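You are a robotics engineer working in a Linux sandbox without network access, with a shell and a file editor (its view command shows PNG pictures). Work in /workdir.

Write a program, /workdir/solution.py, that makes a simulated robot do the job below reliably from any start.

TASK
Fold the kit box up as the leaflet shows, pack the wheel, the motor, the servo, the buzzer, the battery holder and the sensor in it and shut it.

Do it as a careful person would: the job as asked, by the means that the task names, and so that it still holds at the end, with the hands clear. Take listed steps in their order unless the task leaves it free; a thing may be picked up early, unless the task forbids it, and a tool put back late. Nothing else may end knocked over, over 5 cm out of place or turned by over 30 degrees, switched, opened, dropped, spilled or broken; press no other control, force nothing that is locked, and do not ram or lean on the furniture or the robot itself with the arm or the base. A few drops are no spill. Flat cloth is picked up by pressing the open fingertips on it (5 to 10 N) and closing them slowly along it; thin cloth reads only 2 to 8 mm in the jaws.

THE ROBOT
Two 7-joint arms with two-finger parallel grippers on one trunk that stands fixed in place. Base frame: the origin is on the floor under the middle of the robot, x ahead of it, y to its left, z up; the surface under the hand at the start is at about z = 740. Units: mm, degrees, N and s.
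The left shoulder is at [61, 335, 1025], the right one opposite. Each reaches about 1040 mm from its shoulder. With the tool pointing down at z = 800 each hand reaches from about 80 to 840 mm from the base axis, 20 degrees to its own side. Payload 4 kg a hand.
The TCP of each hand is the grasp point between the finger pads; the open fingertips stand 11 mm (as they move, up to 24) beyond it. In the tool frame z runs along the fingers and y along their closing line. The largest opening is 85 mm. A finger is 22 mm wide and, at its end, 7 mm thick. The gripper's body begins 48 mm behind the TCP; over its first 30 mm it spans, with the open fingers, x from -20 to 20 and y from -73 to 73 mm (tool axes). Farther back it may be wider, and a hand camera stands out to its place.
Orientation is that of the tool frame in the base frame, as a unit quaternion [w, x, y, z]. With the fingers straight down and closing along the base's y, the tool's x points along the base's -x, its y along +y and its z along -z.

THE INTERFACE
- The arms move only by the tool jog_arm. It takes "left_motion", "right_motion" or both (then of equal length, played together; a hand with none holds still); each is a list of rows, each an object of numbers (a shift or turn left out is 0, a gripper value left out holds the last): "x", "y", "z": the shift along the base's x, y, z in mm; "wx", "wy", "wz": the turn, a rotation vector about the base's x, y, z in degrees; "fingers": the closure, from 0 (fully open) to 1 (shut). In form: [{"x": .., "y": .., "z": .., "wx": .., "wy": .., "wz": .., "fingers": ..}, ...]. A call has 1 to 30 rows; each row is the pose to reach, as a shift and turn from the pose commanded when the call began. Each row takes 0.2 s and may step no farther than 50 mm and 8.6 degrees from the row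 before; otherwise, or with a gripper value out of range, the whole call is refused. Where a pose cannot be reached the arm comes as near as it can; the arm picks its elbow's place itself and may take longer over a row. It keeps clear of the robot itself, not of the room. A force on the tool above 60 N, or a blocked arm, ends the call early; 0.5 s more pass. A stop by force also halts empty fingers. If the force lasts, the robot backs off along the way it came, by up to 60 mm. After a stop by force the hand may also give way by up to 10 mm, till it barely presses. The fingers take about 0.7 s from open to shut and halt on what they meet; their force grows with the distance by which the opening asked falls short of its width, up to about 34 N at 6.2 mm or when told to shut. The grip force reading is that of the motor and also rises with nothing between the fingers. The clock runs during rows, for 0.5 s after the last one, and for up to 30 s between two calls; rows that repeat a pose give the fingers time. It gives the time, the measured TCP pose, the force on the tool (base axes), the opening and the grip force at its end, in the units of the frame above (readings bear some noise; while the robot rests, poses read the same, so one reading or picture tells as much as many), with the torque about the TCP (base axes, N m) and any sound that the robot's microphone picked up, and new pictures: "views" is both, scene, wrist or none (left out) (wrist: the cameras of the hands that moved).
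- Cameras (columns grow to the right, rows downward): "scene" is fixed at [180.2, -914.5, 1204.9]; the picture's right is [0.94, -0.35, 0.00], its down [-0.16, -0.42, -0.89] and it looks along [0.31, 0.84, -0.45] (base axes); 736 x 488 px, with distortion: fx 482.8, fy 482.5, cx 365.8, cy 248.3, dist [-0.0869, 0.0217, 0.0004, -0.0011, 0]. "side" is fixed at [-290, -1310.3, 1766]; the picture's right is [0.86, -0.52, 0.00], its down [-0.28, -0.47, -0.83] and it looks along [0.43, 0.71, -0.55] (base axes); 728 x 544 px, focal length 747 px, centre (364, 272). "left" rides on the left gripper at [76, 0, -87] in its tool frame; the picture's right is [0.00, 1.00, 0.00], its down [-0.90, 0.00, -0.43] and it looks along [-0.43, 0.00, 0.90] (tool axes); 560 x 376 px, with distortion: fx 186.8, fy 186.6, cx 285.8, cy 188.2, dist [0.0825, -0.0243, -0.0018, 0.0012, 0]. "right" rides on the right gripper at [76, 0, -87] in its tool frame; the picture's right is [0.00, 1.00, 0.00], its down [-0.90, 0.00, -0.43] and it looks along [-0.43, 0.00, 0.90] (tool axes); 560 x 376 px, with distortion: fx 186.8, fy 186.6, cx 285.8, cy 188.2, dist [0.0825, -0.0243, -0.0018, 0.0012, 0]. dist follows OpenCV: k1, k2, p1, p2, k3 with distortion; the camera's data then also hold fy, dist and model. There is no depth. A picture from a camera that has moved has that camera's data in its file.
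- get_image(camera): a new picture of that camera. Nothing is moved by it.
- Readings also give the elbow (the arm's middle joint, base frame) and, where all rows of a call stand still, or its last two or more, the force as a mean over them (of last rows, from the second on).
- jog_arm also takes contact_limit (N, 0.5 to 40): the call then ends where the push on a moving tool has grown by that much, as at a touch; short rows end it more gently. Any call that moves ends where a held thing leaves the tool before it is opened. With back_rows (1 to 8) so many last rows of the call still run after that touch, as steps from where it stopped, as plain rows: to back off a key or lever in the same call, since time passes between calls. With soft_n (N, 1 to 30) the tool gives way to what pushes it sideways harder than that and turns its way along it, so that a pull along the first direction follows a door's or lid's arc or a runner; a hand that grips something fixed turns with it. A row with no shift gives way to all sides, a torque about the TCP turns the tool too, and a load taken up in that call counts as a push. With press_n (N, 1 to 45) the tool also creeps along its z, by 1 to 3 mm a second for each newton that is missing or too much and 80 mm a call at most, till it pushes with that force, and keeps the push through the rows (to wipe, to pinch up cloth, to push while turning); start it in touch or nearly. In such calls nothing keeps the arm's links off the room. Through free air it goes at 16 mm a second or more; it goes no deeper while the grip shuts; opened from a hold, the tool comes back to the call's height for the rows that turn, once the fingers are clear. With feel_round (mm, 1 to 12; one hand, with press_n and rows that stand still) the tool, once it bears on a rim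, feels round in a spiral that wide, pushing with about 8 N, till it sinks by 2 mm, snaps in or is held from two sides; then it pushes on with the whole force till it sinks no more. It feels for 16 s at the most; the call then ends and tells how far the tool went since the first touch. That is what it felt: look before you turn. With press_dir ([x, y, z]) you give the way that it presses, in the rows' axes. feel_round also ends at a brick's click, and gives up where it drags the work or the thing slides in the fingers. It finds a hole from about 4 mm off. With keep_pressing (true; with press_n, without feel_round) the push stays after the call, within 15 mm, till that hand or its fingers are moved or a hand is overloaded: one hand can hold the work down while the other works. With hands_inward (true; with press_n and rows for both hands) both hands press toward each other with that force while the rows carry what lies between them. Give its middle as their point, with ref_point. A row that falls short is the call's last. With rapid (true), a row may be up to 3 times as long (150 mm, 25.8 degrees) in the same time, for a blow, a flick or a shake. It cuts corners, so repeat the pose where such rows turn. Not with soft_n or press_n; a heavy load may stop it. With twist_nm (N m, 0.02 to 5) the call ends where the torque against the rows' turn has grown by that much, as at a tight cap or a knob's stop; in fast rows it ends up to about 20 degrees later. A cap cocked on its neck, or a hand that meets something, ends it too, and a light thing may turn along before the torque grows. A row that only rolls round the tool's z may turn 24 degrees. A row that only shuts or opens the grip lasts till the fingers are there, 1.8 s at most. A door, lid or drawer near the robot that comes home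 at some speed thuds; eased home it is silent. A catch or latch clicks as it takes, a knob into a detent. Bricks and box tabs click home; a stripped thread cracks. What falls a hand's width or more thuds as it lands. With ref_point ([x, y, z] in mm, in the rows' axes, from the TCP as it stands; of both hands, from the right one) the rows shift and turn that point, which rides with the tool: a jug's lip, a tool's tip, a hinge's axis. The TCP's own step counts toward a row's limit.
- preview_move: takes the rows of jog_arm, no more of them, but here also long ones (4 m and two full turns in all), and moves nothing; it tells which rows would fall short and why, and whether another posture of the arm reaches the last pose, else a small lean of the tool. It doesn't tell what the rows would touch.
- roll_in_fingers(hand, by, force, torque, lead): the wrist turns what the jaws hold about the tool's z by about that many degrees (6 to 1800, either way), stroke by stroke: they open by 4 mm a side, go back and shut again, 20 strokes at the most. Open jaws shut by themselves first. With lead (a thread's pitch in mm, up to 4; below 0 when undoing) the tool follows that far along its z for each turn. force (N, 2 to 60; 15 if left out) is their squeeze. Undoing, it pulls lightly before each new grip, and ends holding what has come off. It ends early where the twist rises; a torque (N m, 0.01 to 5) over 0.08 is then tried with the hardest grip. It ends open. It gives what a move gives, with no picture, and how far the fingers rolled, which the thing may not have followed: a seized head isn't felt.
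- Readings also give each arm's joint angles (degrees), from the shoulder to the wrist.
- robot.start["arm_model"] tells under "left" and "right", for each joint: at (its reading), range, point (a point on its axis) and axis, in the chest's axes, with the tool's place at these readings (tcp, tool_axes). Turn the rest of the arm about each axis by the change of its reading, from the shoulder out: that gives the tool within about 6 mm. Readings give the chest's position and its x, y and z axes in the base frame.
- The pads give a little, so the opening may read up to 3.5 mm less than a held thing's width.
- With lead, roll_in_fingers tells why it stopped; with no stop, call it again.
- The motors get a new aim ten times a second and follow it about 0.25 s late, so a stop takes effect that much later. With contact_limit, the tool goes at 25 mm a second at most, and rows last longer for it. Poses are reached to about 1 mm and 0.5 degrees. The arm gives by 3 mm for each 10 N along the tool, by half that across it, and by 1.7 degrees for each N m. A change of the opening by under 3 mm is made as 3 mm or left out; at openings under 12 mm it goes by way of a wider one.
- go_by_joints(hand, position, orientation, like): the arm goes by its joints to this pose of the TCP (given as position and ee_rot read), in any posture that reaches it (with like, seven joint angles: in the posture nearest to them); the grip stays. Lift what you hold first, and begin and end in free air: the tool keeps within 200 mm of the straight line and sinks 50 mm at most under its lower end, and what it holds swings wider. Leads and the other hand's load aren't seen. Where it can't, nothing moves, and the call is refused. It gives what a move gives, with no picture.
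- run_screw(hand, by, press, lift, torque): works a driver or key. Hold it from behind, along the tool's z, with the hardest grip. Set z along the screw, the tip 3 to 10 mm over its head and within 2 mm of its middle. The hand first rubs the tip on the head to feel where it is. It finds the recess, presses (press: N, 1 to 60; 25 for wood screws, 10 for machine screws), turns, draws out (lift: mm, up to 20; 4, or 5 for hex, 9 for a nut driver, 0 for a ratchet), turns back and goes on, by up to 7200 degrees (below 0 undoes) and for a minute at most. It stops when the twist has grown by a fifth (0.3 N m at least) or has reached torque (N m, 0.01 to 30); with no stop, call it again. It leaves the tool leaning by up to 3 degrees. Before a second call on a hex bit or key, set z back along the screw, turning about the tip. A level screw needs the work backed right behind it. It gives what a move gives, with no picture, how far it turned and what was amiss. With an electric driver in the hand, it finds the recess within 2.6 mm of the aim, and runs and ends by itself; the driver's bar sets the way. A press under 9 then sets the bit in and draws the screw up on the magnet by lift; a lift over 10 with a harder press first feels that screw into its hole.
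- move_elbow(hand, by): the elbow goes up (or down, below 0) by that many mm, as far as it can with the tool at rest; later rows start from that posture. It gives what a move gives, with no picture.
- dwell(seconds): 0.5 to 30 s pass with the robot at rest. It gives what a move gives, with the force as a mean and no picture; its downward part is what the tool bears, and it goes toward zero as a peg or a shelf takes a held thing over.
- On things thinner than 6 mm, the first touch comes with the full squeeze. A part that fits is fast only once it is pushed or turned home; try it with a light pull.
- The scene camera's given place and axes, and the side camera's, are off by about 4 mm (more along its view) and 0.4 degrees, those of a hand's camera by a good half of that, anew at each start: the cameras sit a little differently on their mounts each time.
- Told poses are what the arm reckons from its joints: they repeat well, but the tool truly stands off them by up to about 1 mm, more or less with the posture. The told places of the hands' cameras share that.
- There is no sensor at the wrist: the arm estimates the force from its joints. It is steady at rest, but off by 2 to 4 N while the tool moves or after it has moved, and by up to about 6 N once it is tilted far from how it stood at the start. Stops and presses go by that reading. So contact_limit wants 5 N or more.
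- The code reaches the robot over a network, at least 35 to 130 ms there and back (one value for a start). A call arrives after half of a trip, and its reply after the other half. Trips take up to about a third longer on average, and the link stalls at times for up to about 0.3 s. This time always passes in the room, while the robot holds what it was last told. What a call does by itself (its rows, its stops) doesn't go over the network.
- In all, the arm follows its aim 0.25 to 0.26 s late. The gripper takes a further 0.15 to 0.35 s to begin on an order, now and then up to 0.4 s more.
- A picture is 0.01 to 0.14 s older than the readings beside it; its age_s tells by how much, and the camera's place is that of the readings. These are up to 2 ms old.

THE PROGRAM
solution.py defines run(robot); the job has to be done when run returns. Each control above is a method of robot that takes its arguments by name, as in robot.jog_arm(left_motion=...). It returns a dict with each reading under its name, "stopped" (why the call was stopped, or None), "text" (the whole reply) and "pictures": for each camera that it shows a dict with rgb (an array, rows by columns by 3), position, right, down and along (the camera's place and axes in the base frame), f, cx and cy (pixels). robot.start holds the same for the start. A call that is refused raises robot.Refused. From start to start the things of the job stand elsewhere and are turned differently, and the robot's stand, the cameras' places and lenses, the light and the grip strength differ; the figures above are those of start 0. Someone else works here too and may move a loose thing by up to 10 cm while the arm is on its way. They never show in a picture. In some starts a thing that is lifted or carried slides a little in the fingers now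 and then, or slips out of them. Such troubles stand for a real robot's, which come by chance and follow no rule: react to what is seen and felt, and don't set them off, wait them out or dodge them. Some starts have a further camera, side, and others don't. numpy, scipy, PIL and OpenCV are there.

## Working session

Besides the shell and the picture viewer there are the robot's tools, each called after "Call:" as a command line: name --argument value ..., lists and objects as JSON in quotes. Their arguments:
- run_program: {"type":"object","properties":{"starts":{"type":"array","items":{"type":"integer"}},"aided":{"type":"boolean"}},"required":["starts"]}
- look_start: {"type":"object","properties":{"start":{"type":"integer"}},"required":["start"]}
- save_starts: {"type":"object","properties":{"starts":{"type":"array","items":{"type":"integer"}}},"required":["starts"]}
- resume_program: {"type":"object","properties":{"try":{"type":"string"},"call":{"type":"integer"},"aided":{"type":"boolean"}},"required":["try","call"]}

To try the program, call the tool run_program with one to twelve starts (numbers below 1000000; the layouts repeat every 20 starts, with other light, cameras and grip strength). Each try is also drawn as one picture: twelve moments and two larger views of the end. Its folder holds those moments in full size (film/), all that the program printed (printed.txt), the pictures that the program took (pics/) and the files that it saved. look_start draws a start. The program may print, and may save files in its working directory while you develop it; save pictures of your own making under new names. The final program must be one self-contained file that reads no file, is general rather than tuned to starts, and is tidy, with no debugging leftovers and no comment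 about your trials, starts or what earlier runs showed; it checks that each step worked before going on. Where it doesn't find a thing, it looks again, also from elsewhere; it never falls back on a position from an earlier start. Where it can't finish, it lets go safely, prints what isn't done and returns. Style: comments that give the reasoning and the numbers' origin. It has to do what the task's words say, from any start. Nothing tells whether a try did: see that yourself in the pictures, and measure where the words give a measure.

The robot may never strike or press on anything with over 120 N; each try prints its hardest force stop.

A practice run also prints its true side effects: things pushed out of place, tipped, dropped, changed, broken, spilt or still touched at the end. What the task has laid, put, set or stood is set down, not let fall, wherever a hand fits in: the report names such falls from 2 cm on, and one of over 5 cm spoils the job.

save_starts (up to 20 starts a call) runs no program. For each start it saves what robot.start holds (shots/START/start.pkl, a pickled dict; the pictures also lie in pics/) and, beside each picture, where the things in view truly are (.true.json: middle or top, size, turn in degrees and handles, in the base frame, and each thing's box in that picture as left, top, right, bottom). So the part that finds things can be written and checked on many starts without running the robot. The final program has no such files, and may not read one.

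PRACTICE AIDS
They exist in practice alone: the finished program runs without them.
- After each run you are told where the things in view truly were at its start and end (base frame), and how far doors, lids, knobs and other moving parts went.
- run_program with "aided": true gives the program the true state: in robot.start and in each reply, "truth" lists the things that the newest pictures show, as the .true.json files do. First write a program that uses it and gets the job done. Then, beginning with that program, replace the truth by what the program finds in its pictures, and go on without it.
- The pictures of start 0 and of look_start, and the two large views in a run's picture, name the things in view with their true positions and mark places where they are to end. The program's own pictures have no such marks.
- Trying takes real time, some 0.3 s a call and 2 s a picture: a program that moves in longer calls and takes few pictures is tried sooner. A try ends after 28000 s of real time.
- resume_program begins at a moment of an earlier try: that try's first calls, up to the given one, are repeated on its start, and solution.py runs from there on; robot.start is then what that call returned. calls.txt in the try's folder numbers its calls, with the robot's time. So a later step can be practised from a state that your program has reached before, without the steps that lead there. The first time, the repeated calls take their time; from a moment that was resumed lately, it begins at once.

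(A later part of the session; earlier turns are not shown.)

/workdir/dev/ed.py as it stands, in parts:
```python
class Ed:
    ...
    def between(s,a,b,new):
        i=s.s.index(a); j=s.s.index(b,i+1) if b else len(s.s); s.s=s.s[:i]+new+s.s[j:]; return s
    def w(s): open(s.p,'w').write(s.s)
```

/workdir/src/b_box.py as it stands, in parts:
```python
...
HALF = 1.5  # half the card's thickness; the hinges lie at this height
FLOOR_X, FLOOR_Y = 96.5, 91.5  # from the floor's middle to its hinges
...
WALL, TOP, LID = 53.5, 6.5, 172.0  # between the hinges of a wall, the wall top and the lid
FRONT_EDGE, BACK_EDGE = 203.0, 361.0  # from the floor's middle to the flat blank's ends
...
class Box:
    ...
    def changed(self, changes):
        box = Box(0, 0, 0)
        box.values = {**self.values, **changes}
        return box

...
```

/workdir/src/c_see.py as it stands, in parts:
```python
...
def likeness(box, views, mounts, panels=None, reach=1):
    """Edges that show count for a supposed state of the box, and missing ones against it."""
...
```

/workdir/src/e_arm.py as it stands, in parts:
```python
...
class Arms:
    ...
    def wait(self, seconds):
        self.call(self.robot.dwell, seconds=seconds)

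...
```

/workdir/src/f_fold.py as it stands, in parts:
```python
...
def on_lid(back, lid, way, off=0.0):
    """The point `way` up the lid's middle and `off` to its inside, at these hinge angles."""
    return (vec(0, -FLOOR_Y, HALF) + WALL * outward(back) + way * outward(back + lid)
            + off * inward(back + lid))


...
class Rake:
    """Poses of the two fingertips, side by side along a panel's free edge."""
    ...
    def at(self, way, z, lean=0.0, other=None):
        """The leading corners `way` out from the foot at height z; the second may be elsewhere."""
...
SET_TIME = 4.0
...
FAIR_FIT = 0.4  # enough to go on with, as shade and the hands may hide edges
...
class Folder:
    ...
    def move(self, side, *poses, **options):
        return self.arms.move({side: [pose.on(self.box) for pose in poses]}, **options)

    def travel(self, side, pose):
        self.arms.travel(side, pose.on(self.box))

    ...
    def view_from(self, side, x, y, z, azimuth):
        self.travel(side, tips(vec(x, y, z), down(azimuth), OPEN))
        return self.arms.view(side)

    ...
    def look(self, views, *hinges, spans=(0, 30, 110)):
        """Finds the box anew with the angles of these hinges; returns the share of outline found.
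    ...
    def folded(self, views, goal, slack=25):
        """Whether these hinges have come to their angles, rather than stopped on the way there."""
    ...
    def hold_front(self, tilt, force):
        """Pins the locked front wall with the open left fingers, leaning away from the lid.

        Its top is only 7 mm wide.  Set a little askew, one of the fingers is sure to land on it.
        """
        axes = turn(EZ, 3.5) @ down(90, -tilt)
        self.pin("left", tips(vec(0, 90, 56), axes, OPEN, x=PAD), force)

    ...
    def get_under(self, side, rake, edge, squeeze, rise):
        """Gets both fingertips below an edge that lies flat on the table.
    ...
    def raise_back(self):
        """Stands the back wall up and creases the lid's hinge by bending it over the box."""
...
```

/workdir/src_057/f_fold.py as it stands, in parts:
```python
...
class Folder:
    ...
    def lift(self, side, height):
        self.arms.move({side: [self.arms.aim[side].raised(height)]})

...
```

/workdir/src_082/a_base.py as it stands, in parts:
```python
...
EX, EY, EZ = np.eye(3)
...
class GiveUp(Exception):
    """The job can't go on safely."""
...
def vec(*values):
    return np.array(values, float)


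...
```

```bash
cd /workdir && cat src/a_base.py src/e_arm.py; cat dev/dbg.py
```

```text
"""Folds the kit box as its leaflet shows, packs the six parts and shuts the lid.

Units are mm, degrees, N and s.  Most poses are given in the box frame: its origin is on the
table under the middle of the box's floor, Y points to the front wall (the one that rolls over),
X to the far side and Z up.
"""
import re
from contextlib import suppress
from functools import partial

import cv2
import numpy as np
from scipy import ndimage
from scipy.spatial.transform import Rotation

HANDS = ("left", "right")
TABLE = 740.0  # the table's height, from the task
EX, EY, EZ = np.eye(3)
TRIES = 3  # for each step


class GiveUp(Exception):
    """The job can't go on safely."""


# ---------------------------------------------------------------------------- geometry

def vec(*values):
    return np.array(values, float)


def unit(v):
    return v / np.linalg.norm(v, axis=-1, keepdims=True)


def sin(angle):
    return np.sin(np.radians(angle))


def cos(angle):
    return np.cos(np.radians(angle))


def wrap(angle, period=360):
    return (angle + period / 2) % period - period / 2


def turn(axis, angle):
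    """The matrix of a turn about a unit axis."""
    k = np.array([[0, -axis[2], axis[1]], [axis[2], 0, -axis[0]], [-axis[1], axis[0], 0]])
    return np.eye(3) + sin(angle) * k + (1 - cos(angle)) * k @ k


def turned(points, yaw):
    """Points of the plane, turned about its origin."""
    return points @ turn(EZ, yaw)[:2, :2].T


def from_rotvec(rotvec):
    return Rotation.from_rotvec(rotvec, degrees=True).as_matrix()


def to_rotvec(matrix):
    return Rotation.from_matrix(matrix).as_rotvec(degrees=True)


# ---------------------------------------------------------------------------- the hands

OPEN = 85.0  # the widest opening
PAD = 11.0  # half a finger's width


class Mishap(Exception):
    """A move was refused or ended by a force; with freed hands, the step may be tried again."""


class Pose:
    """The TCP's place, the tool's axes and the opening of the fingers."""

    def __init__(self, position, axes, gap):
        self.position, self.axes, self.gap = position, axes, gap

    def shifted(self, shift):
        return Pose(self.position + shift, self.axes, self.gap)

    def raised(self, height):
        return self.shifted(height * EZ)

    def backed(self, way):
        return self.shifted(-way * self.axes[:, 2])

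    def opened(self, gap):
        return Pose(self.position, self.axes, gap)

    def on(self, box):
        """This pose of the box frame, in the base frame."""
        return Pose(box.origin + box.axes @ self.position, box.axes @ self.axes, self.gap)


def tip_depth(gap):
    """How far the fingertips stand beyond the TCP: they swing on 57 mm links as they close."""
    return 24.2 - 57.15 * (cos(5.8) - np.sqrt(1 - (gap / 2 / 57.15 - sin(5.8)) ** 2))


def tips(point, axes, gap=0.0, x=0.0, y=0.0):
    """The pose that puts the spot (x, y) of the plane of the fingertips at a point."""
    return Pose(point - axes @ vec(x, y, tip_depth(gap)), axes, gap)


def down(azimuth, tilt=0.0):
    """Tool axes pointing down, the camera towards `azimuth`, then tilted to point towards +Y."""
    return turn(EX, tilt) @ turn(EZ, azimuth) @ np.diag([1.0, -1, -1])


def axes_from(y, z):
    return np.column_stack([np.cross(y, z), y, z])


class Kinematics:
    """An arm's joints, from the model that the robot gives at the start."""

    def __init__(self, start, side):
        model = start["arm_model"][side]
        chest, origin = np.array(start["chest axes"]).T, vec(*start["chest position"])
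        self.zero, self.limits = vec(*model["at"]), np.array(model["range"], float)
        self.points = np.array(model["point"]) @ chest.T + origin
        self.axes = unit(np.array(model["axis"]) @ chest.T)
        self.tcp = chest @ model["tcp"] + origin
        self.tool = Rotation.from_matrix(chest @ np.array(model["tool_axes"]).T).as_matrix()

    def forward(self, joints):
        """The TCP's place and axes, and a point on each joint's axis with that axis."""
        r, t, points, axes = np.eye(3), np.zeros(3), [], []
        for point, axis, angle in zip(self.points, self.axes, joints - self.zero):
            points.append(r @ point + t)
            axes.append(r @ axis)
            step = turn(axis, angle)
            r, t = r @ step, t + r @ (point - step @ point)
        return r @ self.tcp + t, r @ self.tool, np.array(points), np.array(axes)

    def posture(self, pose):
        """Joints for a pose with the elbow up, and how many degrees they keep from their ends."""
        joints = vec(30, 40, 0, 90, 0, 50, 0)
        for count in range(80):
            position, tool, points, axes = self.forward(joints)
            # 300 mm, about a link's length, counts as much as a radian.
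            miss = np.r_[(pose.position - position) / 300,
                         np.radians(to_rotvec(pose.axes @ tool.T))]
            slope = np.vstack([np.cross(axes, position - points).T / 300, axes.T])
            inverse = slope.T @ np.linalg.inv(slope @ slope.T + 1e-4 * np.eye(6))
            elbow_up = -0.3 * np.radians(joints[2]) * np.eye(7)[2] * (count < 60)
            step = inverse @ miss + (np.eye(7) - inverse @ slope) @ elbow_up
            joints = wrap(joints + np.degrees(step) * min(1, 0.3 / (abs(step).max() + 1e-9)))
            if abs(step).max() < 1e-4:
                break
        room = min((joints - self.limits[:, 0]).min(), (self.limits[:, 1] - joints).min())
        return joints, room if np.linalg.norm(miss) < 0.01 else -180.0


class Arms:
    """Moves both hands through poses of the base frame, and keeps their newest readings."""

    def __init__(self, robot):
        self.robot, self.reading, self.clicks = robot, robot.start, 0
        self.kinematics = {side: Kinematics(robot.start, side) for side in HANDS}
        self.aim = {side: self.pose(side) for side in HANDS}
        self.holding = {}  # the force of each hand that holds the box down

    def pose(self, side):
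        w, x, y, z = self.reading[side + "_ee_rot"]
        return Pose(vec(*self.reading[side + "_position"]),
                    Rotation.from_quat([x, y, z, w]).as_matrix(), self.gap(side))

    def gap(self, side):
        return float(self.reading[side + "_finger_gap"])

    def force(self, side):
        return vec(*self.reading[side + "_ft_force"])

    def call(self, control, **arguments):
        try:
            self.reading = control(**arguments)
        except self.robot.Refused as refusal:
            raise Mishap(str(refusal)) from refusal
        self.clicks += str(self.reading.get("heard")).count("click")

    def take_stock(self, side):
        """Rows count from the robot's own aim, which stops and presses shift: start afresh."""
        self.aim[side] = self.pose(side).opened(self.aim[side].gap)

    def move(self, paths, step=45.0, twist=8.0, **options):
        """Plays a list of poses for each hand in `paths`; returns why it stopped, or None.

        A row takes 0.2 s, so `step` and `twist` set the speed; the robot allows 50 and 8.6.
        """
        rows = {side: [] for side in paths}
        for goals in zip(*paths.values()):
            starts = [(rows[side] or [self.aim[side]])[-1] for side in paths]
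            legs = [(b.position - a.position, to_rotvec(b.axes @ a.axes.T))
                    for a, b in zip(starts, goals)]
            count = 1 + int(max(max(np.linalg.norm(shift) / step, np.linalg.norm(spin) / twist)
                                for shift, spin in legs))
            for side, a, b, (shift, spin) in zip(paths, starts, goals, legs):
                rows[side] += [Pose(a.position + shift * k, from_rotvec(spin * k) @ a.axes, b.gap)
                               for k in np.arange(1, count + 1) / count]
        while any(rows.values()):
            stopped = self.jog({side: rows[side][:30] for side in rows}, options)
            if stopped and "contact_limit" in options:
                return stopped
            if stopped and "held thing left" in stopped:
                # A panel that slides off the fingers reads as a lost load: go on from that row.
                done = int(re.search(r"row (\d+)", stopped).group(1)) - 1
                return self.move({side: rows[side][done:] for side in rows}, step, twist, **options)
            if stopped:
                raise Mishap(stopped)
            rows = {side: rows[side][30:] for side in rows}
        return None

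    def jog(self, batch, options):
        motions = {}
        for side, poses in batch.items():
            aim = self.aim[side]
            motions[side + "_motion"] = [dict(zip(
                ("x", "y", "z", "wx", "wy", "wz", "fingers"),
                map(float, (*(p.position - aim.position), *to_rotvec(p.axes @ aim.axes.T),
                            np.clip(1 - p.gap / OPEN, 0, 1))))) for p in poses]
        self.call(self.robot.jog_arm, **motions, **options)
        for side, poses in batch.items():
            self.aim[side] = poses[-1]
            short = any(key.startswith(side + " hand out of reach") for key in self.reading)
            if self.reading["stopped"] or short:
                self.take_stock(side)
        return self.reading["stopped"]

    def travel(self, side, pose):
        """Goes through free air by the joints, so that each step begins in a known posture."""
        joints, _ = self.kinematics[side].posture(pose)
        x, y, z, w = map(float, Rotation.from_matrix(pose.axes).as_quat())
        self.call(self.robot.go_by_joints, hand=side, position=pose.position.tolist(),
                  orientation=[w, x, y, z], like=joints.tolist())
        self.take_stock(side)
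        if self.reading["stopped"]:
            raise Mishap(self.reading["stopped"])
        self.move({side: [pose]})

    def wait(self, seconds):
        self.call(self.robot.dwell, seconds=seconds)

    def hold(self, side, force, sideways=(0, 0, 0)):
        """Presses straight down with the fingers, from just above, and keeps pressing."""
        press = dict(press_n=force, keep_pressing=True, press_dir=[0, 0, -1])
        self.holding[side] = force
        self.move({side: [self.aim[side]] * 6}, **press)
        self.ease(side, sideways)

    def ease(self, side, sideways):
        """A tilted tool gives sideways as it presses; shifts it till only `sideways` is felt."""
        press = dict(press_n=self.holding[side], keep_pressing=True, press_dir=[0, 0, -1])
        for _ in range(2):
            # The arm gives about 0.55 mm a newton; a little less keeps this from overshooting.
            shift = 0.45 * (self.force(side) - sideways) * vec(1, 1, 0)
            self.move({side: [self.aim[side].shifted(shift)] * 3}, **press)

    def slide(self, goals):
        """Presses lightly on the card, from just above, draws it along to the goals and lifts off.

        The pads hold better than the table does; under a hard press the card would judder.
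        """
        press = dict(press_n=12, press_dir=[0, 0, -1])
        self.move({side: [self.aim[side]] * 8 for side in goals}, keep_pressing=True, **press)
        self.move({side: [goal] * 2 for side, goal in goals.items()}, step=8, twist=1.5, **press)
        self.move({side: [goal.raised(12), goal.raised(30)] for side, goal in goals.items()})
        for side in goals:
            self.take_stock(side)

    def let_go(self, side, height):
        """Lifts a holding hand, undoing the sideways shift as the load falls: else it drags."""
        spring = 0.6 * self.holding.pop(side)  # how far the arm has given, at 0.6 mm a newton
        aim = self.aim[side]
        shift = (self.pose(side).position - aim.position) * vec(1, 1, 0)
        self.move({side: [aim.raised(spring / 2).shifted(shift * 0.25),
                          aim.raised(spring).shifted(shift * 0.75),
                          aim.raised(spring + 8).shifted(shift)]})
        self.take_stock(side)
        if height:
            self.lift(side, height)

    def lift(self, side, height):
        self.move({side: [self.aim[side].raised(height)]})

    def feel_down(self, side, pose, limit):
        """Lowers the hand to a pose or a touch; returns how far above the pose it ends."""
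        self.move({side: [pose]}, step=4, contact_limit=limit)
        return self.pose(side).position[2] - pose.position[2]

    def holds_part(self, side):
        """No part is thinner than 17 mm, and card no thicker than 10."""
        return self.aim[side].gap == 0 and self.gap(side) > 14

    def free(self, side):
        """Sets down what the hand holds, opens it a little and draws it back along the fingers."""
        if side in self.holding:
            self.let_go(side, 0)
        self.take_stock(side)
        if self.holds_part(side):
            self.feel_down(side, self.aim[side].raised(-100), 6)
        loose = self.aim[side].opened(min(self.gap(side) + 12, OPEN))
        self.move({side: [loose]})
        self.move({side: [loose.backed(80)]}, step=15)

    def view(self, camera):
        return View(camera, self.robot.get_image(camera=camera)["pictures"][camera])




import pickle, base64, time, traceback
LOG=None
def log(*a):
    global LOG
    if LOG is None: LOG=open('log.txt','w',buffering=1)
    LOG.write(' '.join(map(str,a))+'\n')
SH={'left side':('side',1),'right side':('side',-1),'left front ear':('ear',1,1),'right front ear':('ear',-1,1),'left back ear':('ear',1,-1),'right back ear':('ear',-1,-1),'front wall':'front','wall top':'top','inner wall':'inner','back wall':'back','lid':'lid','left lid wing':('wing',1),'right lid wing':('wing',-1),'lid flap':'flap'}
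def short(k): return k if isinstance(k,str) else k[0]+''.join('+' if x>0 else '-' for x in k[1:])
class Spy:
    def __init__(s,robot,n=0): s.r=robot; s.start=robot.start; s.Refused=robot.Refused; s.n=n; s.T={}; s.things={}; s.peak=0; s.elbow=0; s.t=0; s.verbose=0
    def __getattr__(s,name):
        def call(**k):
            try: r=getattr(s.r,name)(**k)
            except s.r.Refused as e: s.n+=1; log('  REFUSED',s.n,name,str(e)[:200]); raise
            s.n+=1; s.t=r.get('t',s.t)
            t=r.get('truth') or []
            if isinstance(t,dict): t=t.get('things',t)
            for x in t:
                s.things[x['name']]=x
                if x['name']=='kit box': s.T.update(x=x['centre'][0],y=x['centre'][1],yaw=wrap(x['yaw']-180))
                elif x['name'][8:] in SH: s.T[SH[x['name'][8:]]]=x['now']
            known=('hardest press','taken','stops so far','left_','right_','chest','truth','text','pictures','stopped','left joints allow','right joints allow')
            for key,v in r.items():
                if key!='t' and not key.startswith(known): log('  NOTE',s.n,key[:50],':',str(v)[:130])
            if r.get('stopped'): log('  STOP',s.n,r['stopped'][:110])
            if name!='get_image':
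                F={h:np.linalg.norm(r[h+'_ft_force']) for h in HANDS if h not in s.job.arms.holding}
                s.peak=max([s.peak,*F.values()]); s.elbow=max(s.elbow,r['left_elbow'][1])
                if s.verbose:
                    old=s.__dict__.get('vT',{}); s.verbose=0
                    for c in CAMS:
                        try: p=s.get_image(camera=c)['pictures'][c]; cv2.imwrite(f'v{s.n}_{c}.png',np.asarray(p['rgb'])[...,::-1])
                        except s.r.Refused: pass
                    s.verbose=1; s.vT={**old,**s.T}
                    log('   ',s.n,name[:3],f"e{r['left_elbow'][1]:.0f}",*[f"{h[0]}{np.round(r[h+'_ft_force']).astype(int).tolist()}g{r[h+'_finger_gap']:.0f}".replace(', ',',') for h in HANDS],*[f"{short(h)}={v:.0f}" for h,v in s.vT.items() if abs(v-old.get(h,999))>1])
            return r
        return call
def state(j): return {k:v for k,v in vars(j).items() if k not in('arms','box','seen','felt')}|dict(clicks=j.arms.clicks,box=j.box and j.box.values,aim={h:vars(p) for h,p in j.arms.aim.items()},holding=dict(j.arms.holding),kin={h:vars(k) for h,k in j.arms.kinematics.items()})
def restore(robot,blob):
    d=pickle.loads(base64.b64decode(blob)); j=Job.__new__(Job); a=j.arms=Arms.__new__(Arms)
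    a.robot,a.reading,a.clicks=robot,robot.start,d.pop('clicks',2); a.aim={h:Pose(**p) for h,p in d.pop('aim').items()}; a.holding=d.pop('holding'); a.kinematics={}
    for h,k in d.pop('kin').items(): a.kinematics[h]=Kinematics.__new__(Kinematics); vars(a.kinematics[h]).update(k)
    j.box=Box(0,0,0).changed(d.pop('box')); j.seen={}; j.felt={}; vars(j).update(d); return j
_look=Job.look
def look(j,views,*hinges,**kw):
    r=j.arms.robot; before=dict(j.box.values); out=_look(j,views,*hinges,**kw); T=dict(r.T)
    if kw: return out
    r.T.clear()
    with open('looks.pkl','ab') as f: pickle.dump(dict(n=r.n,step=r.step,before=before,after=j.box.values,T=T,hinges=hinges,kw=kw,mounts=j.mounts,views=[(v.camera,{k:(cv2.imencode('.png',np.asarray(x))[1] if k=='rgb' else x) for k,x in v.picture.items()}) for v in views]),f)
    b=j.box; d=vec(*[b[k]-before[k] for k in('x','y','yaw')]).round(1)
    log(f"  look {r.n} {b['x']:.0f},{b['y']:.0f},{b['yaw']:.1f} d{d.tolist()}",f"err{vec(*[b[k]-T[k] for k in('x','y','yaw')]).round(1).tolist()}" if 'x' in T else '',f"q{out:.2f}",*[f"{short(h)}={b[h]:.0f}"+(f"/{T[h]:.0f}" if h in T else '') for h in hinges],*[f"({short(h)} {T[h]:.0f})" for h in HINGES if h in T and h not in hinges and abs(T[h]-b[h])>3])
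    return out
Job.look=look
_spot=spot_part
def spot_part(part,view,mount,middle,reach,box):
    r=SPY; s=_spot(part,view,mount,middle,reach,box); t=r.things.get(part.name)
    with open('parts.pkl','ab') as f: pickle.dump(dict(n=r.n,name=part.name,middle=middle,reach=reach,box=box.values,things=dict(r.things),mount=mount,pic={k:(cv2.imencode('.png',np.asarray(x))[1] if k=='rgb' else x) for k,x in view.picture.items()}),f)
    e=''
    if t and s.merit>0: e=f"err{((s.place-t['centre'][:2])@turn(EZ,t['yaw'])[:2,:2]).round(1).tolist()},{wrap(s.yaw-t['yaw'],72 if part.name=='wheel' else 180):.0f} z{t['foot_top_z'][0]-TABLE:.0f} tilt{t['tilt']}"
    if s.merit>0 and s.ground==FLOOR: e+=f" in box {box.local(s.place).round().tolist()}"
    log(f"  see {r.n} {part.name[:3]} r{reach}",f"{s.merit:.2f} {s.place.round().tolist()} g{s.ground[0]:.0f}" if s.merit>0 else f"NONE {s.merit:.2f} {t and (t['centre'],t['tilt'])}",e)
    return s
_holds=Arms.holds_part
def holds(a,side):
    g=a.gap(side)
    if abs(g-a.__dict__.get('_g',0))>.5: log(f"  gap {a.robot.n} {g}")
    a._g=g; return _holds(a,side)
Arms.holds_part=holds
_feel=Arms.feel_down
def feel_down(a,side,pose,limit):
    h=_feel(a,side,pose,limit)
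    if not(-1.5<h<(1.5 if limit==8 else 5)): log(f"  short {a.robot.n} {h:.1f} limit {limit}")
    return h
Arms.feel_down=feel_down
_of=outline_found
def outline_found(box,view,mount,panels):
    q=_of(box,view,mount,panels); log(f"  outline {SPY.n} {panels} {q:.2f}",{k:round(SPY.T.get(k,-1)) for k in('back','lid','flap')})
    with open('shut.pkl','ab') as f: pickle.dump((box.values,mount,view.picture),f)
    return q
def print(*a): log('  PRINT',*a)
NAMES='find aim room far near ear+- ear-- ear++ ear-+ frontup crease roll back shift wing+ wing- flap pack-bat pack-whe pack-ser pack-mot pack-buz pack-sen all shut'.split()
def steps(j):
    def checked(check):
        def f():
            ok=check()
            if not ok: log('  CHECK FAILED',j.arms.robot.n)
            return ok
        return f
    S=list(j.steps()); assert len(S)==len(NAMES)
    return [(n,partial(j.do,n,a,checked(c))) for n,(_,a,c) in zip(NAMES,S)]
CAMS=('scene','side'); FROM=None; RESUME=None; UNTIL=None; VERBOSE=()
def run(robot):
    global SPY; SPY=spy=Spy(robot,RESUME[1] if RESUME else 0); j=restore(spy,RESUME[2]) if RESUME else Job(spy); spy.job=j; S={}; t0=time.time()
    todo=steps(j)
    if RESUME: todo=todo[[n for n,_ in todo].index(FROM or RESUME[0]):]
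    try:
        for name,f in todo:
            S[name]=(spy.n,base64.b64encode(pickle.dumps(state(j))).decode()); pickle.dump(S,open('states.pkl','wb'))
            if name==UNTIL: break
            spy.step=name; spy.peak=0; spy.elbow=0; spy.verbose=name in VERBOSE; n0=spy.n; log(f'# {name} call {n0} t={spy.t:.0f} real {time.time()-t0:.0f}'); out=f()
            if spy.elbow>340: log('  elbow',spy.elbow)
            if spy.peak>25: log('  peak',round(spy.peak))
        log('# finished',spy.n,spy.t,round(time.time()-t0))
    except GiveUp as e: log('FAIL',e); j.free_hands()
    except Exception: log('FAIL',traceback.format_exc()[-600:])
_fe=Job.feel_edge
def feel_edge(j,side,rake,edge):
    b=j.box; _fe(j,side,rake,edge); log(f"  touch {SPY.n} {(j.box.origin-b.origin)@(b.axes@rake.out):.1f} F{np.linalg.norm(j.arms.force(side)[:2]):.0f}")
Job.feel_edge=feel_edge
```

```bash
cd /workdir && bash dev/bk2.sh 091_start1001 221 227 'j.move("right", *(at_end(*row) for row in ((3,5,10,4),(6,15,11,3),(10,25,12,2),(20,25,12,1))), step=12); tell(spy,j,20)
        for row in ((35,25,12,0),(50,20,12,0),(65,15,12,0),(80,10,12,0)): j.move("right", at_end(*row), step=12); tell(spy,j,row[0])' && tail -12 solution.py | cut -c1-200
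```

```text
        y=j.box.local(vec(*t['centre'][:2]))[1]+91.5; z=t['centre'][2]-741.5; l=t['now']
        b=round(np.degrees(np.arctan2(z,-y)-np.arctan2(86*sin(l),53.5+86*cos(l))))
    p=j.arms.pose('right'); a=j.arms.aim['right']
    log(spy.n,tag,'back',b,'lid',t and t['now'],'flap',spy.things.get('kit box lid flap',{}).get('now'),'box',bx.get('centre'),bx.get('yaw'),bx.get('tilt'),np.round(F).astype(int).tolist(),'off',(p.po
def run(robot):
    global SPY; SPY=spy=Spy(robot,227); j=restore(spy,RESUME[2]); spy.job=j; spy.step='x'; j.box=j.box.changed(BOX); j.arms.holding={'left':30}
    rake=Rake(vec(0,0,0),-EY,EX); at_end=partial(rake.under,FLOOR_Y,BACK_EDGE-.5)
    j.arms.aim['right']=rake.at(BACK_EDGE-5,LOW).on(j.box); j.arms.take_stock('left')
    try:
        j.move("right", *(at_end(*row) for row in ((3,5,10,4),(6,15,11,3),(10,25,12,2),(20,25,12,1))), step=12); tell(spy,j,20)
        for row in ((35,25,12,0),(50,20,12,0),(65,15,12,0),(80,10,12,0)): j.move("right", at_end(*row), step=12); tell(spy,j,row[0])
    except Exception: log('FAIL',traceback.format_exc()[-600:])resume at call 205
```

Call:
resume_program --try "091_start1001" --call 227 --aided true

```text
start 1001: the program ran to its end; ended at 506 s after 20 calls; force stops 0; side effects: kit box roll is still touched; kit box inner is still touched; kit box flap is still touched; picture: runs/095_start1001/film.png
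truly, at the start (base frame, mm): kit box middle [423.0, -122.0, 741.0], turned 162.0 degrees; wheel middle [346.0, 313.0, 758.0], turned 53.0 degrees; kit box inside top [422.0, -124.0, 743.0], turned 162.0 degrees; motor middle [420.0, 260.0, 760.0], turned 145.0 degrees; servo middle [468.0, 323.0, 759.0], turned 140.0 degrees; buzzer middle [396.0, 381.0, 758.0], turned 138.0 degrees; battery holder middle [498.0, 202.0, 758.0], turned 141.0 degrees; sensor middle [545.0, 266.0, 758.0], turned 146.0 degrees; goods board middle [451.0, 287.0, 744.0], turned 53.0 degrees; kit box right side middle [305.0, -85.0, 741.0], turned to 0.0 degrees (shut 90.0, open 0.0); kit box right front ear middle [341.0, 27.0, 741.0], turned to -0.0 degrees (shut 90.0, open 0.0); kit box front wall middle [459.0, -9.0, 741.0], turned to -0.0 degrees (shut 90.0, open 0.0); kit box wall top middle [468.0, 19.0, 741.0], turned to -0.0 degrees (shut 90.0, open 0.0); kit box inner wall middle [476.0, 47.0, 741.0], turned to -0.0 degrees (shut 90.0, open 0.0); kit box right back ear middle [270.0, -197.0, 741.0], turned to 0.0 degrees (shut 90.0, open 0.0); kit box back wall middle [387.0, -235.0, 741.0], turned to -0.0 degrees (shut 90.0, open 0.0)
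truly, at the end (base frame, mm): kit box middle [444.0, -137.0, 745.0], turned 170.0 degrees; wheel middle [346.0, 313.0, 758.0], turned 53.0 degrees; kit box inside top [443.0, -139.0, 747.0], turned 170.0 degrees; motor middle [420.0, 260.0, 760.0], turned 145.0 degrees; servo middle [468.0, 323.0, 759.0], turned 140.0 degrees; buzzer middle [396.0, 381.0, 758.0], turned 138.0 degrees; battery holder middle [498.0, 202.0, 758.0], turned 141.0 degrees; sensor middle [545.0, 266.0, 758.0], turned 146.0 degrees; kit box wall top middle [459.0, -48.0, 794.0], turned to 91.5 degrees (shut 90.0, open 0.0); kit box lid flap middle [420.0, -272.0, 990.0], turned to 2.7 degrees (shut 90.0, open 0.0); kit box inner wall middle [458.0, -53.0, 768.0], turned to 87.7 degrees (shut 90.0, open 0.0); kit box front wall middle [459.0, -46.0, 768.0], turned to 90.5 degrees (shut 90.0, open 0.0); kit box lid middle [422.0, -261.0, 882.0], turned to 21.7 degrees (shut 90.0, open 0.0); kit box left side middle [539.0, -152.0, 772.0], turned to 89.8 degrees (shut 90.0, open 0.0); kit box right side middle [348.0, -119.0, 772.0], turned to 89.5 degrees (shut 90.0, open 0.0); kit box left lid wing middle [533.0, -281.0, 885.0], turned to 0.3 degrees (shut 90.0, open 0.0)
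truly, parts that move: kit box right side turns from 90 (shut) to 0 (open) degrees: 0 at the start, 0 to 89.5 on the way, 89.5 at the end; kit box right front ear turns from 90 (shut) to 0 (open) degrees: -0 at the start, -0 to -0 on the way, -0 at the end; kit box front wall turns from 90 (shut) to 0 (open) degrees: -0 at the start, -0 to 90.5 on the way, 90.5 at the end; kit box wall top turns from 90 (shut) to 0 (open) degrees: -0 at the start, -0 to 91.5 on the way, 91.5 at the end; kit box inner wall turns from 90 (shut) to 0 (open) degrees: -0 at the start, -0 to 88.8 on the way, 87.7 at the end; kit box right back ear turns from 90 (shut) to 0 (open) degrees: 0 at the start, 0 to 0 on the way, 0 at the end; kit box back wall turns from 90 (shut) to 0 (open) degrees: -0 at the start, -0 to -0 on the way, -0 at the end; kit box lid flap turns from 90 (shut) to 0 (open) degrees: 0.1 at the start, 0.1 to 2.8 on the way, 2.7 at the end
```

```bash
cd /workdir && cat $(ls -d runs/*|tail -1)/log.txt
```

```text
231 20 back 13 lid 10.6 flap 1.5 box [444.0, -137.0, 743.0] 171.0 1 [[0, -3, -3], [2, 2, 29]] off [-0.0, 0.0, 1.0] [-0.0, 0.0, -0.0]
235 35 back 23 lid 17.8 flap 2.8 box [444.0, -137.0, 745.0] 170.0 2 [[-1, -4, -2], [2, 2, 28]] off [-0.0, 0.0, -0.0] [-0.0, 0.0, -0.0]
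239 50 back 34 lid 21.4 flap 2.8 box [444.0, -137.0, 746.0] 170.0 3 [[0, -3, -1], [3, 2, 28]] off [-0.0, 0.0, 1.0] [-0.0, -0.0, -0.0]
243 65 back 48 lid 22.2 flap 2.7 box [444.0, -137.0, 745.0] 170.0 2 [[1, -3, -3], [2, 2, 30]] off [-0.0, 0.0, -0.0] [-0.0, -0.0, -0.0]
247 80 back 64 lid 21.7 flap 2.7 box [444.0, -137.0, 745.0] 170.0 2 [[1, -4, -2], [3, 2, 30]] off [-0.0, 0.0, 1.0] [-0.0, 0.0, -0.0]
```

```bash
cd /workdir && bash dev/bk2.sh 091_start1001 221 227 'j.move("right", *(at_end(*row) for row in ((3,5,10,4),(6,15,11,3),(10,25,12,2),(20,25,12,1),(35,25,12,0),(50,20,12,0),(65,15,12,0),(80,10,12,0))), step=12); tell(spy,j,80)
        ob=lambda lid,way,lean: rake.at(-on_lid(90,lid,way,-HALF)[1],on_lid(90,lid,way,-HALF)[2],lean)
        over=[ob(*r) for r in ((0,203,10),(15,202,15),(30,201,20),(45,200,25),(58,200,25))]
        for i,p in enumerate(over): j.move("right", p, step=15); tell(spy,j,i)
        j.arms.wait(3); tell(spy,j,"held")
        j.move("right", *over[-2::-1], *(at_end(angle, 10, 22, 0) for angle in (80, 70, 60)), at_end(60, 10, -40, -30), step=35); j.arms.lift("right",50); log(j.lid_stands()); tell(spy,j,"rest")' >/dev/null
```

```text
resume at call 205
```

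Call:
resume_program --try "091_start1001" --call 227 --aided true

```text
start 1001: the program ran to its end; ended at 526 s after 37 calls; force stops 0; side effects: kit box roll is still touched; kit box inner is still touched; picture: runs/096_start1001/film.png
truly, at the start (base frame, mm): kit box middle [423.0, -122.0, 741.0], turned 162.0 degrees; wheel middle [346.0, 313.0, 758.0], turned 53.0 degrees; kit box inside top [422.0, -124.0, 743.0], turned 162.0 degrees; motor middle [420.0, 260.0, 760.0], turned 145.0 degrees; servo middle [468.0, 323.0, 759.0], turned 140.0 degrees; buzzer middle [396.0, 381.0, 758.0], turned 138.0 degrees; battery holder middle [498.0, 202.0, 758.0], turned 141.0 degrees; sensor middle [545.0, 266.0, 758.0], turned 146.0 degrees; goods board middle [451.0, 287.0, 744.0], turned 53.0 degrees; kit box right side middle [305.0, -85.0, 741.0], turned to 0.0 degrees (shut 90.0, open 0.0); kit box right front ear middle [341.0, 27.0, 741.0], turned to -0.0 degrees (shut 90.0, open 0.0); kit box front wall middle [459.0, -9.0, 741.0], turned to -0.0 degrees (shut 90.0, open 0.0); kit box wall top middle [468.0, 19.0, 741.0], turned to -0.0 degrees (shut 90.0, open 0.0); kit box inner wall middle [476.0, 47.0, 741.0], turned to -0.0 degrees (shut 90.0, open 0.0); kit box right back ear middle [270.0, -197.0, 741.0], turned to 0.0 degrees (shut 90.0, open 0.0); kit box back wall middle [387.0, -235.0, 741.0], turned to -0.0 degrees (shut 90.0, open 0.0)
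truly, at the end (base frame, mm): kit box middle [443.0, -137.0, 742.0], turned 170.0 degrees; wheel middle [346.0, 313.0, 758.0], turned 53.0 degrees; kit box inside top [442.0, -138.0, 743.0], turned 170.0 degrees; motor middle [420.0, 260.0, 760.0], turned 145.0 degrees; servo middle [468.0, 323.0, 759.0], turned 140.0 degrees; buzzer middle [396.0, 381.0, 758.0], turned 138.0 degrees; battery holder middle [498.0, 202.0, 758.0], turned 141.0 degrees; sensor middle [545.0, 266.0, 758.0], turned 146.0 degrees; kit box wall top middle [458.0, -50.0, 794.0], turned to 91.8 degrees (shut 90.0, open 0.0); kit box inner wall middle [458.0, -53.0, 768.0], turned to 87.4 degrees (shut 90.0, open 0.0); kit box front wall middle [459.0, -46.0, 768.0], turned to 89.5 degrees (shut 90.0, open 0.0); kit box lid flap middle [409.0, -325.0, 964.0], turned to -0.3 degrees (shut 90.0, open 0.0); kit box left side middle [538.0, -154.0, 768.0], turned to 89.8 degrees (shut 90.0, open 0.0); kit box right side middle [347.0, -119.0, 768.0], turned to 89.4 degrees (shut 90.0, open 0.0); kit box left back ear middle [493.0, -235.0, 768.0], turned to 90.3 degrees (shut 90.0, open 0.0); kit box right back ear middle [361.0, -211.0, 768.0], turned to 90.7 degrees (shut 90.0, open 0.0)
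truly, parts that move: kit box right side turns from 90 (shut) to 0 (open) degrees: 0 at the start, 0 to 89.5 on the way, 89.4 at the end; kit box right front ear turns from 90 (shut) to 0 (open) degrees: -0 at the start, -0 to -0 on the way, -0 at the end; kit box front wall turns from 90 (shut) to 0 (open) degrees: -0 at the start, -0 to 90.5 on the way, 89.5 at the end; kit box wall top turns from 90 (shut) to 0 (open) degrees: -0 at the start, -0 to 91.8 on the way, 91.8 at the end; kit box inner wall turns from 90 (shut) to 0 (open) degrees: -0 at the start, -0 to 88.8 on the way, 87.4 at the end; kit box right back ear turns from 90 (shut) to 0 (open) degrees: 0 at the start, 0 to 90.7 on the way, 90.7 at the end; kit box back wall turns from 90 (shut) to 0 (open) degrees: -0 at the start, -0 to 90.5 on the way, 43.5 at the end; kit box lid flap turns from 90 (shut) to 0 (open) degrees: 0.1 at the start, -1.6 to 2.7 on the way, -0.3 at the end
```

```bash
cd /workdir && cat $(ls -d runs/*|tail -1)/log.txt; ls $(ls -d runs/*|tail -1)
```

```text
232 80 back 61 lid 24.6 flap 2.6 box [444.0, -137.0, 745.0] 170.0 2 [[1, -2, -1], [3, 2, 29]] off [0.0, -0.0, -0.0] [-0.0, -0.0, -0.0]
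236 0 back 71 lid 24.2 flap 2.6 box [444.0, -137.0, 744.0] 170.0 2 [[-1, -3, -1], [3, 1, 29]] off [1.0, 0.0, -0.0] [-0.0, -0.0, -0.0]
240 1 back 83 lid 23.6 flap 2.6 box [443.0, -137.0, 743.0] 170.0 1 [[0, -4, -1], [3, 1, 29]] off [1.0, -0.0, -1.0] [0.0, 0.0, -0.0]
244 2 back 92 lid 27.7 flap 2.4 box [443.0, -137.0, 743.0] 170.0 1 [[0, -5, -1], [3, 1, 29]] off [0.0, -1.0, -0.0] [-0.0, 0.0, -0.0]
248 3 back 92 lid 43.2 flap 2.4 box [443.0, -137.0, 742.0] 170.0 1 [[-2, -2, 1], [3, 2, 29]] off [0.0, -0.0, -0.0] [-0.0, -0.0, -0.0]
252 4 back 92 lid 56.5 flap -1.6 box [443.0, -137.0, 743.0] 170.0 1 [[-1, -4, 0], [3, 1, 29]] off [1.0, -1.0, 1.0] [-0.0, -0.0, -0.0]
256 held back 92 lid 56.5 flap -1.6 box [443.0, -137.0, 743.0] 170.0 1 [[-1, -4, 0], [3, 2, 29]] off [1.0, -1.0, 1.0] [-0.0, -0.0, -0.0]
  look 261 442,-138,-10.0 d[-0.0, 0.0, 0.0] err[-0.9, -1.1, 0.0] q0.97 back=45/44 lid=26/28
True
264 rest back None lid None flap -0.3 box [443.0, -137.0, 742.0] 170.0 0 [[0, -2, -1], [3, 0, 29]] off [-0.0, -0.0, -1.0] [0.0, 0.0, -0.0]
calls.txt
film
film.png
log.txt
looks.pkl
pics
printed.txt
solution.py
v229_scene.png
v230_side.png
v231_left.png
v233_scene.png
v234_side.png
v235_left.png
v237_scene.png
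v238_side.png
v239_left.png
v241_scene.png
v242_side.png
v243_left.png
v245_scene.png
v246_side.png
v247_left.png
v249_scene.png
v250_side.png
v251_left.png
v253_scene.png
v254_side.png
v255_left.png
v261_scene.png
v262_side.png
v263_left.png
```

```bash
cd /workdir && python3 -c "
import cv2,numpy as np
r='runs/096_start1001/'
ims=[cv2.resize(cv2.imread(r+f)[20:330,200:560],None,fx=1.6,fy=1.6) for f in('v245_scene.png','v249_scene.png')]
cv2.imwrite('v/m.png',np.hstack(ims))"
```

```text
(no output)
```

View /workdir/v/m.png

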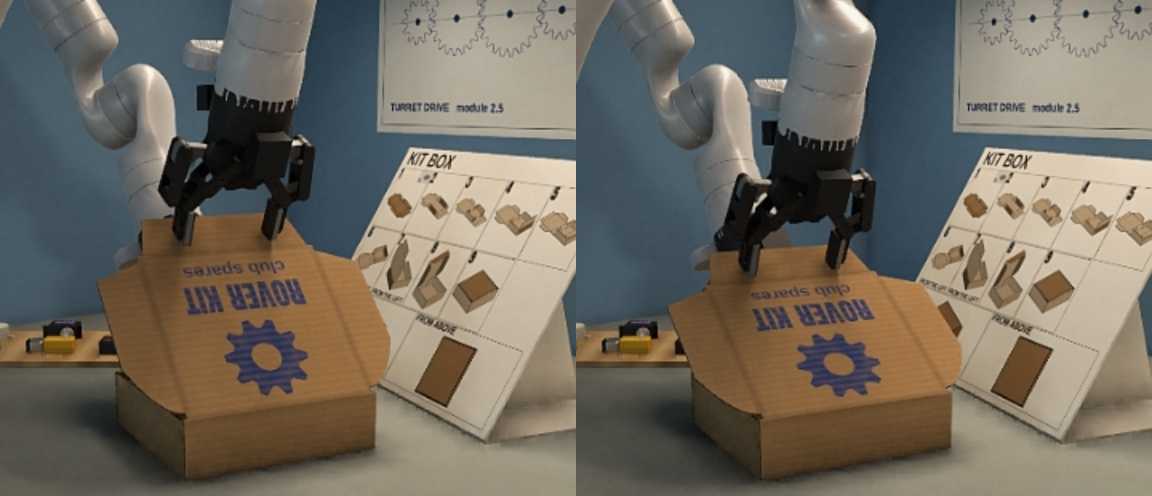

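```bash
cd /workdir && python3 - <<'P'
import sys; sys.path.insert(0,'dev')
from ed import Ed
e=Ed('f_fold')
e.between('    def raise_back(self):','    def fold_wing(self, s):','''    def raise_back(self):
        """Stands the back wall up and creases the lid's hinge by bending it over the box.

        The fingertips stay 12 to 16 mm from the flap's edge all the way.  Sliding towards the
        hinges, they would drag the card along, and the lid's hinge would give before the wall's.
        """
        rake = Rake(vec(0, 0, 0), -EY, EX)
        self.hold_front(35, 30)
        _, y, z = on_lid(self.box["back"], self.box["lid"], BACK_EDGE - FLOOR_Y - WALL)
        now = np.degrees(np.arctan2(z - HALF, -y - FLOOR_Y))
        at_end = partial(rake.under, FLOOR_Y, FLOOR_Y + np.hypot(z - HALF, y + FLOOR_Y) - 0.5)

        def on_back(lid, way, lean):
            _, y, z = on_lid(90, lid, way, -HALF)
            return rake.at(-y, z, lean)
        carry = [(3, 5, 10, 4), (6, 15, 11, 3), (10, 25, 12, 2), (20, 25, 12, 1), (35, 25, 12, 0),
                 (50, 20, 12, 0), (65, 15, 12, 0), (80, 10, 12, 0)]
        # At 58 degrees the flap's edge has come up to the holding hand.
        over = [(0, 203, 10), (15, 202, 15), (30, 201, 20), (45, 200, 25), (58, 200, 25)]
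        if z < 35:
            self.look([self.view_from("right", 0, -220, 170, 90)])
            self.travel("right", rake.at(BACK_EDGE + 7, 110))
            self.get_under("right", rake, BACK_EDGE, 5, 12)
        else:
            # An earlier try has left the edge in the air, where it is seen to about 7 mm.
            self.travel("right", at_end(now, 25, -60, -30))
            carry = [(now, 25, 20, -25)] + [(angle, lean, 20, 0) for angle, lean, *_ in carry
                                            if angle > now]
            over = [(lid, way - 8, lean) for lid, way, lean in over]
        self.move("right", *(at_end(*row) for row in carry), step=12)
        self.move("right", *(on_back(*row) for row in over), step=15)
        self.arms.wait(SET_TIME)
        self.move("right", *(on_back(*row) for row in over[-2::-1]),
                  *(at_end(angle, 10, 22, 0) for angle in (80, 70, 60)), at_end(60, 10, -40, -30),
                  step=35)
        self.arms.lift("right", 50)

    def lid_stands(self):
        """Both hinges spring back, and the lid's weight takes a few degrees more."""
        view = self.view_from("right", 0, -210, 300, 90)
        if self.folded([view], {"back": 44, "lid": 27}, 15):
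            return True
        self.find_lid(view)
        return False

    def find_lid(self, view):
        """Finds how a lid stands that isn't where it should be."""
        self.box = max((self.box.changed({"back": back, "lid": lid})
                        for back in range(0, 89, 4) for lid in range(0, 85, 4)),
                       key=lambda box: likeness(box, [view], self.mounts, reach=2))
        if self.look([view], "back", "lid") < FAIR_FIT:
            raise GiveUp("how the lid stands can't be made out")

''')
e.r('''        self.box = max((self.box.changed({"back": back, "lid": lid})
                        for back in range(16, 89, 4) for lid in range(24, 85, 4)),
                       key=lambda box: likeness(box, [view], self.mounts, reach=2))
        if self.look([view]) < FAIR_FIT:
            raise GiveUp("the lid isn't shut, and how it stands can't be made out")
        return False
''','''        self.find_lid(view)
        return False
''')
e.r('''        It has to rest square: 3 degrees less and it overhangs the end wall's hinge, so that its
        lower edge jams that wall as it rises.
''','''        It has to rest square: 3 degrees less and its end overhangs the end wall's hinge.
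''')
e.w()
P
cat dev/ed.py; grep -n "def raise_back" -A3 src/f_fold.py | head; grep -c "def fold_wing" src/f_fold.py; sed -n '/^def likeness/,/^def search_near/p' src/c_see.py; cat mkd
```

```text
class Ed:
    def __init__(s,p): s.p='/workdir/src/'+p+'.py'; s.s=open(s.p).read()
    def r(s,a,b):
        assert s.s.count(a)>=1,a
        s.s=s.s.replace(a,b); return s
    def between(s,a,b,new):
        i=s.s.index(a); j=s.s.index(b,i+1) if b else len(s.s); s.s=s.s[:i]+new+s.s[j:]; return s
    def w(s): open(s.p,'w').write(s.s)
484:    def raise_back(self):
485-        """Stands the back wall up and creases the lid's hinge by bending it over the box.
486-
487-        The fingertips stay 12 to 16 mm from the flap's edge all the way.  Sliding towards the
1
def likeness(box, views, mounts, panels=None, reach=1):
    """Edges that show count for a supposed state of the box, and missing ones against it."""
    total = 0.0
    for view in views:
        edges = Edges(box, view, mounts[view.camera], panels)
        if len(edges.kind):
            response = edges.responses(reach)
            told = (response != 0).any(1) | (edges.kind != OVERLAP)
            total += (response.max(1).clip(0, 1) - 0.5)[told].sum()
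    return total


def outline_found(box, view, mount, panels):
    """The share of these panels' outline against the room that the view shows where supposed."""
    edges = Edges(box, view, mount, panels)
    edges.select(edges.kind == OUTLINE)
    return (edges.responses(2).max(1) > 0.5).mean() if len(edges.kind) else 0.0


def search_near(box, views, mounts, span):
#!/bin/bash
# mkd [until] [verbose steps] [run_dir step]
cd /workdir; cat src/[a-z]_*.py dev/dbg.py > solution.py
echo "UNTIL='$1'; VERBOSE='$2'.split(',')" >> solution.py
if [ -n "$3" ]; then python3 - "$3" "$4" >> solution.py <<'P'
import pickle,sys
n,b=pickle.load(open(f'runs/{sys.argv[1]}/states.pkl','rb'))[sys.argv[2]]
print(f"RESUME=({sys.argv[2]!r},{n},{b!r})"); print('resume at call',n,file=sys.stderr)
P
fi
python3 -m py_compile solution.py
```

```bash
cd /workdir && bash dev/bk2.sh 091_start1001 221 227 'j.move("right", *(at_end(*row) for row in ((3,5,10,4),(6,15,11,3),(10,25,13,2),(20,25,15,1),(35,25,18,0),(50,20,20,0),(65,15,22,0))), step=12); tell(spy,j,65)
        j.move("right", at_end(35,25,18,0), at_end(20,25,18,-30), at_end(20,25,-60,-30), step=35); j.arms.lift("right",50); log(j.lid_stands(), j.box["back"], j.box["lid"]); tell(spy,j,"rest"); j.release()
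        j.do("back", j.raise_back, j.lid_stands); tell(spy,j,"end")' >/dev/null; cat > dev/short.sh <<'E'
cat $(ls -d /workdir/runs/*|tail -${1:-1}|sed 's,$,/log.txt,')|cut -c1-${2:-170}
E
```

```text
resume at call 205
```

Call:
resume_program --try "091_start1001" --call 227 --aided true

```text
start 1001: the program ran to its end; ended at 707 s after 89 calls; force stops 0; side effects: none; picture: runs/097_start1001/film.png
truly, at the start (base frame, mm): kit box middle [423.0, -122.0, 741.0], turned 162.0 degrees; wheel middle [346.0, 313.0, 758.0], turned 53.0 degrees; kit box inside top [422.0, -124.0, 743.0], turned 162.0 degrees; motor middle [420.0, 260.0, 760.0], turned 145.0 degrees; servo middle [468.0, 323.0, 759.0], turned 140.0 degrees; buzzer middle [396.0, 381.0, 758.0], turned 138.0 degrees; battery holder middle [498.0, 202.0, 758.0], turned 141.0 degrees; sensor middle [545.0, 266.0, 758.0], turned 146.0 degrees; goods board middle [451.0, 287.0, 744.0], turned 53.0 degrees; kit box right side middle [305.0, -85.0, 741.0], turned to 0.0 degrees (shut 90.0, open 0.0); kit box right front ear middle [341.0, 27.0, 741.0], turned to -0.0 degrees (shut 90.0, open 0.0); kit box front wall middle [459.0, -9.0, 741.0], turned to -0.0 degrees (shut 90.0, open 0.0); kit box wall top middle [468.0, 19.0, 741.0], turned to -0.0 degrees (shut 90.0, open 0.0); kit box inner wall middle [476.0, 47.0, 741.0], turned to -0.0 degrees (shut 90.0, open 0.0); kit box right back ear middle [270.0, -197.0, 741.0], turned to 0.0 degrees (shut 90.0, open 0.0); kit box back wall middle [387.0, -235.0, 741.0], turned to -0.0 degrees (shut 90.0, open 0.0)
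truly, at the end (base frame, mm): kit box middle [440.0, -134.0, 741.0], turned 169.0 degrees; wheel middle [346.0, 313.0, 758.0], turned 53.0 degrees; kit box inside top [440.0, -136.0, 743.0], turned 169.0 degrees; motor middle [420.0, 260.0, 760.0], turned 145.0 degrees; servo middle [468.0, 323.0, 759.0], turned 140.0 degrees; buzzer middle [396.0, 381.0, 758.0], turned 138.0 degrees; battery holder middle [498.0, 202.0, 758.0], turned 141.0 degrees; sensor middle [545.0, 266.0, 758.0], turned 146.0 degrees; kit box wall top middle [458.0, -47.0, 794.0], turned to 94.8 degrees (shut 90.0, open 0.0); kit box inner wall middle [457.0, -51.0, 768.0], turned to 84.4 degrees (shut 90.0, open 0.0); kit box front wall middle [458.0, -44.0, 768.0], turned to 89.5 degrees (shut 90.0, open 0.0); kit box left side middle [535.0, -153.0, 768.0], turned to 89.8 degrees (shut 90.0, open 0.0); kit box right side middle [345.0, -115.0, 768.0], turned to 89.8 degrees (shut 90.0, open 0.0); kit box left back ear middle [489.0, -233.0, 768.0], turned to 90.2 degrees (shut 90.0, open 0.0); kit box right back ear middle [357.0, -207.0, 768.0], turned to 90.6 degrees (shut 90.0, open 0.0); kit box lid flap middle [376.0, -455.0, 812.0], turned to 1.2 degrees (shut 90.0, open 0.0)
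truly, parts that move: kit box right side turns from 90 (shut) to 0 (open) degrees: 0 at the start, 0 to 89.8 on the way, 89.8 at the end; kit box right front ear turns from 90 (shut) to 0 (open) degrees: -0 at the start, -0 to -0 on the way, -0 at the end; kit box front wall turns from 90 (shut) to 0 (open) degrees: -0 at the start, -0 to 90.5 on the way, 89.5 at the end; kit box wall top turns from 90 (shut) to 0 (open) degrees: -0 at the start, -0 to 94.9 on the way, 94.8 at the end; kit box inner wall turns from 90 (shut) to 0 (open) degrees: -0 at the start, -0 to 88.8 on the way, 84.4 at the end; kit box right back ear turns from 90 (shut) to 0 (open) degrees: 0 at the start, 0 to 90.7 on the way, 90.6 at the end; kit box back wall turns from 90 (shut) to 0 (open) degrees: -0 at the start, -0 to 2.5 on the way, 2.1 at the end; kit box lid flap turns from 90 (shut) to 0 (open) degrees: 0.1 at the start, 0.1 to 2.7 on the way, 1.2 at the end
```

```bash
cd /workdir && bash dev/short.sh
```

```text
231 65 back 26 lid 49.9 flap 2.7 box [444.0, -137.0, 748.0] 170.0 4 [[-1, -4, -2], [3, 3, 28]] off [1.0, 0.0, -1.0] [-0.0, 0.0, -0.0]
  look 236 442,-137,-9.7 d[-1.9, 2.5, -0.8] err[-0.5, -0.3, 0.3] q0.98 back=6/2 lid=14/50
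  look 236 442,-137,-9.7 d[-0.0, 0.0, -0.0]  q0.98 back=5 lid=14
False 5.444019703461238 14.426168131934338
239 rest back None lid None flap None box [443.0, -137.0, 741.0] 170.0 0 [[1, -2, -1], [3, 0, 29]] off [-1.0, -0.0, 0.0] [0.0, -0.0, -0.0]
  STOP 240 stopped in row 3 (left hand): the held thing left the tool; the commanded pose is now the measured one
  look 247 443,-137,-9.7 d[0.1, 0.1, -0.0] err[-0.5, -1.2, 0.3] q0.93
  look 264 443,-137,-10.0 d[0.1, 0.6, -0.3] err[-0.4, 0.4, 0.0] q0.96 back=4/2 lid=15/68
  look 264 443,-137,-10.0 d[0.0, 0.0, -0.0]  q0.97 back=5 lid=14
  PRINT Not yet right: back.
  look 271 442,-136,-10.3 d[-1.1, 0.3, -0.3] err[-0.4, -0.3, -0.3] q0.90
  look 288 441,-136,-10.4 d[-0.2, 0.7, -0.2] err[-0.7, 0.4, 0.6] q0.97 back=4/2 lid=15/60
  look 288 441,-136,-10.4 d[-0.0, 0.0, 0.0]  q0.98 back=4 lid=15
  PRINT Not yet right: back.
  look 295 440,-135,-10.9 d[-1.0, 0.4, -0.4] err[-0.6, -0.1, 0.1] q0.90
  look 312 440,-135,-11.0 d[-0.0, 0.4, -0.2] err[-0.7, 0.2, -0.0] q0.97 back=4/2 lid=15/60
  look 312 440,-135,-11.0 d[0.0, -0.0, -0.0]  q0.97 back=5 lid=15
  PRINT Not yet right: back.
FAIL Traceback (most recent call last):
  File "solution.py", line 1999, in run
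    j.do("back", j.raise_back, j.lid_stands); tell(spy,j,"end")
    ~~~~^^^^^^^^^^^^^^^^^^^^^^^^^^^^^^^^^^^^
  File "solution.py", line 1852, in do
    raise GiveUp(f"it hasn't worked in {TRIES} tries")
<run_path>.GiveUp: it hasn't worked in 3 tries
```

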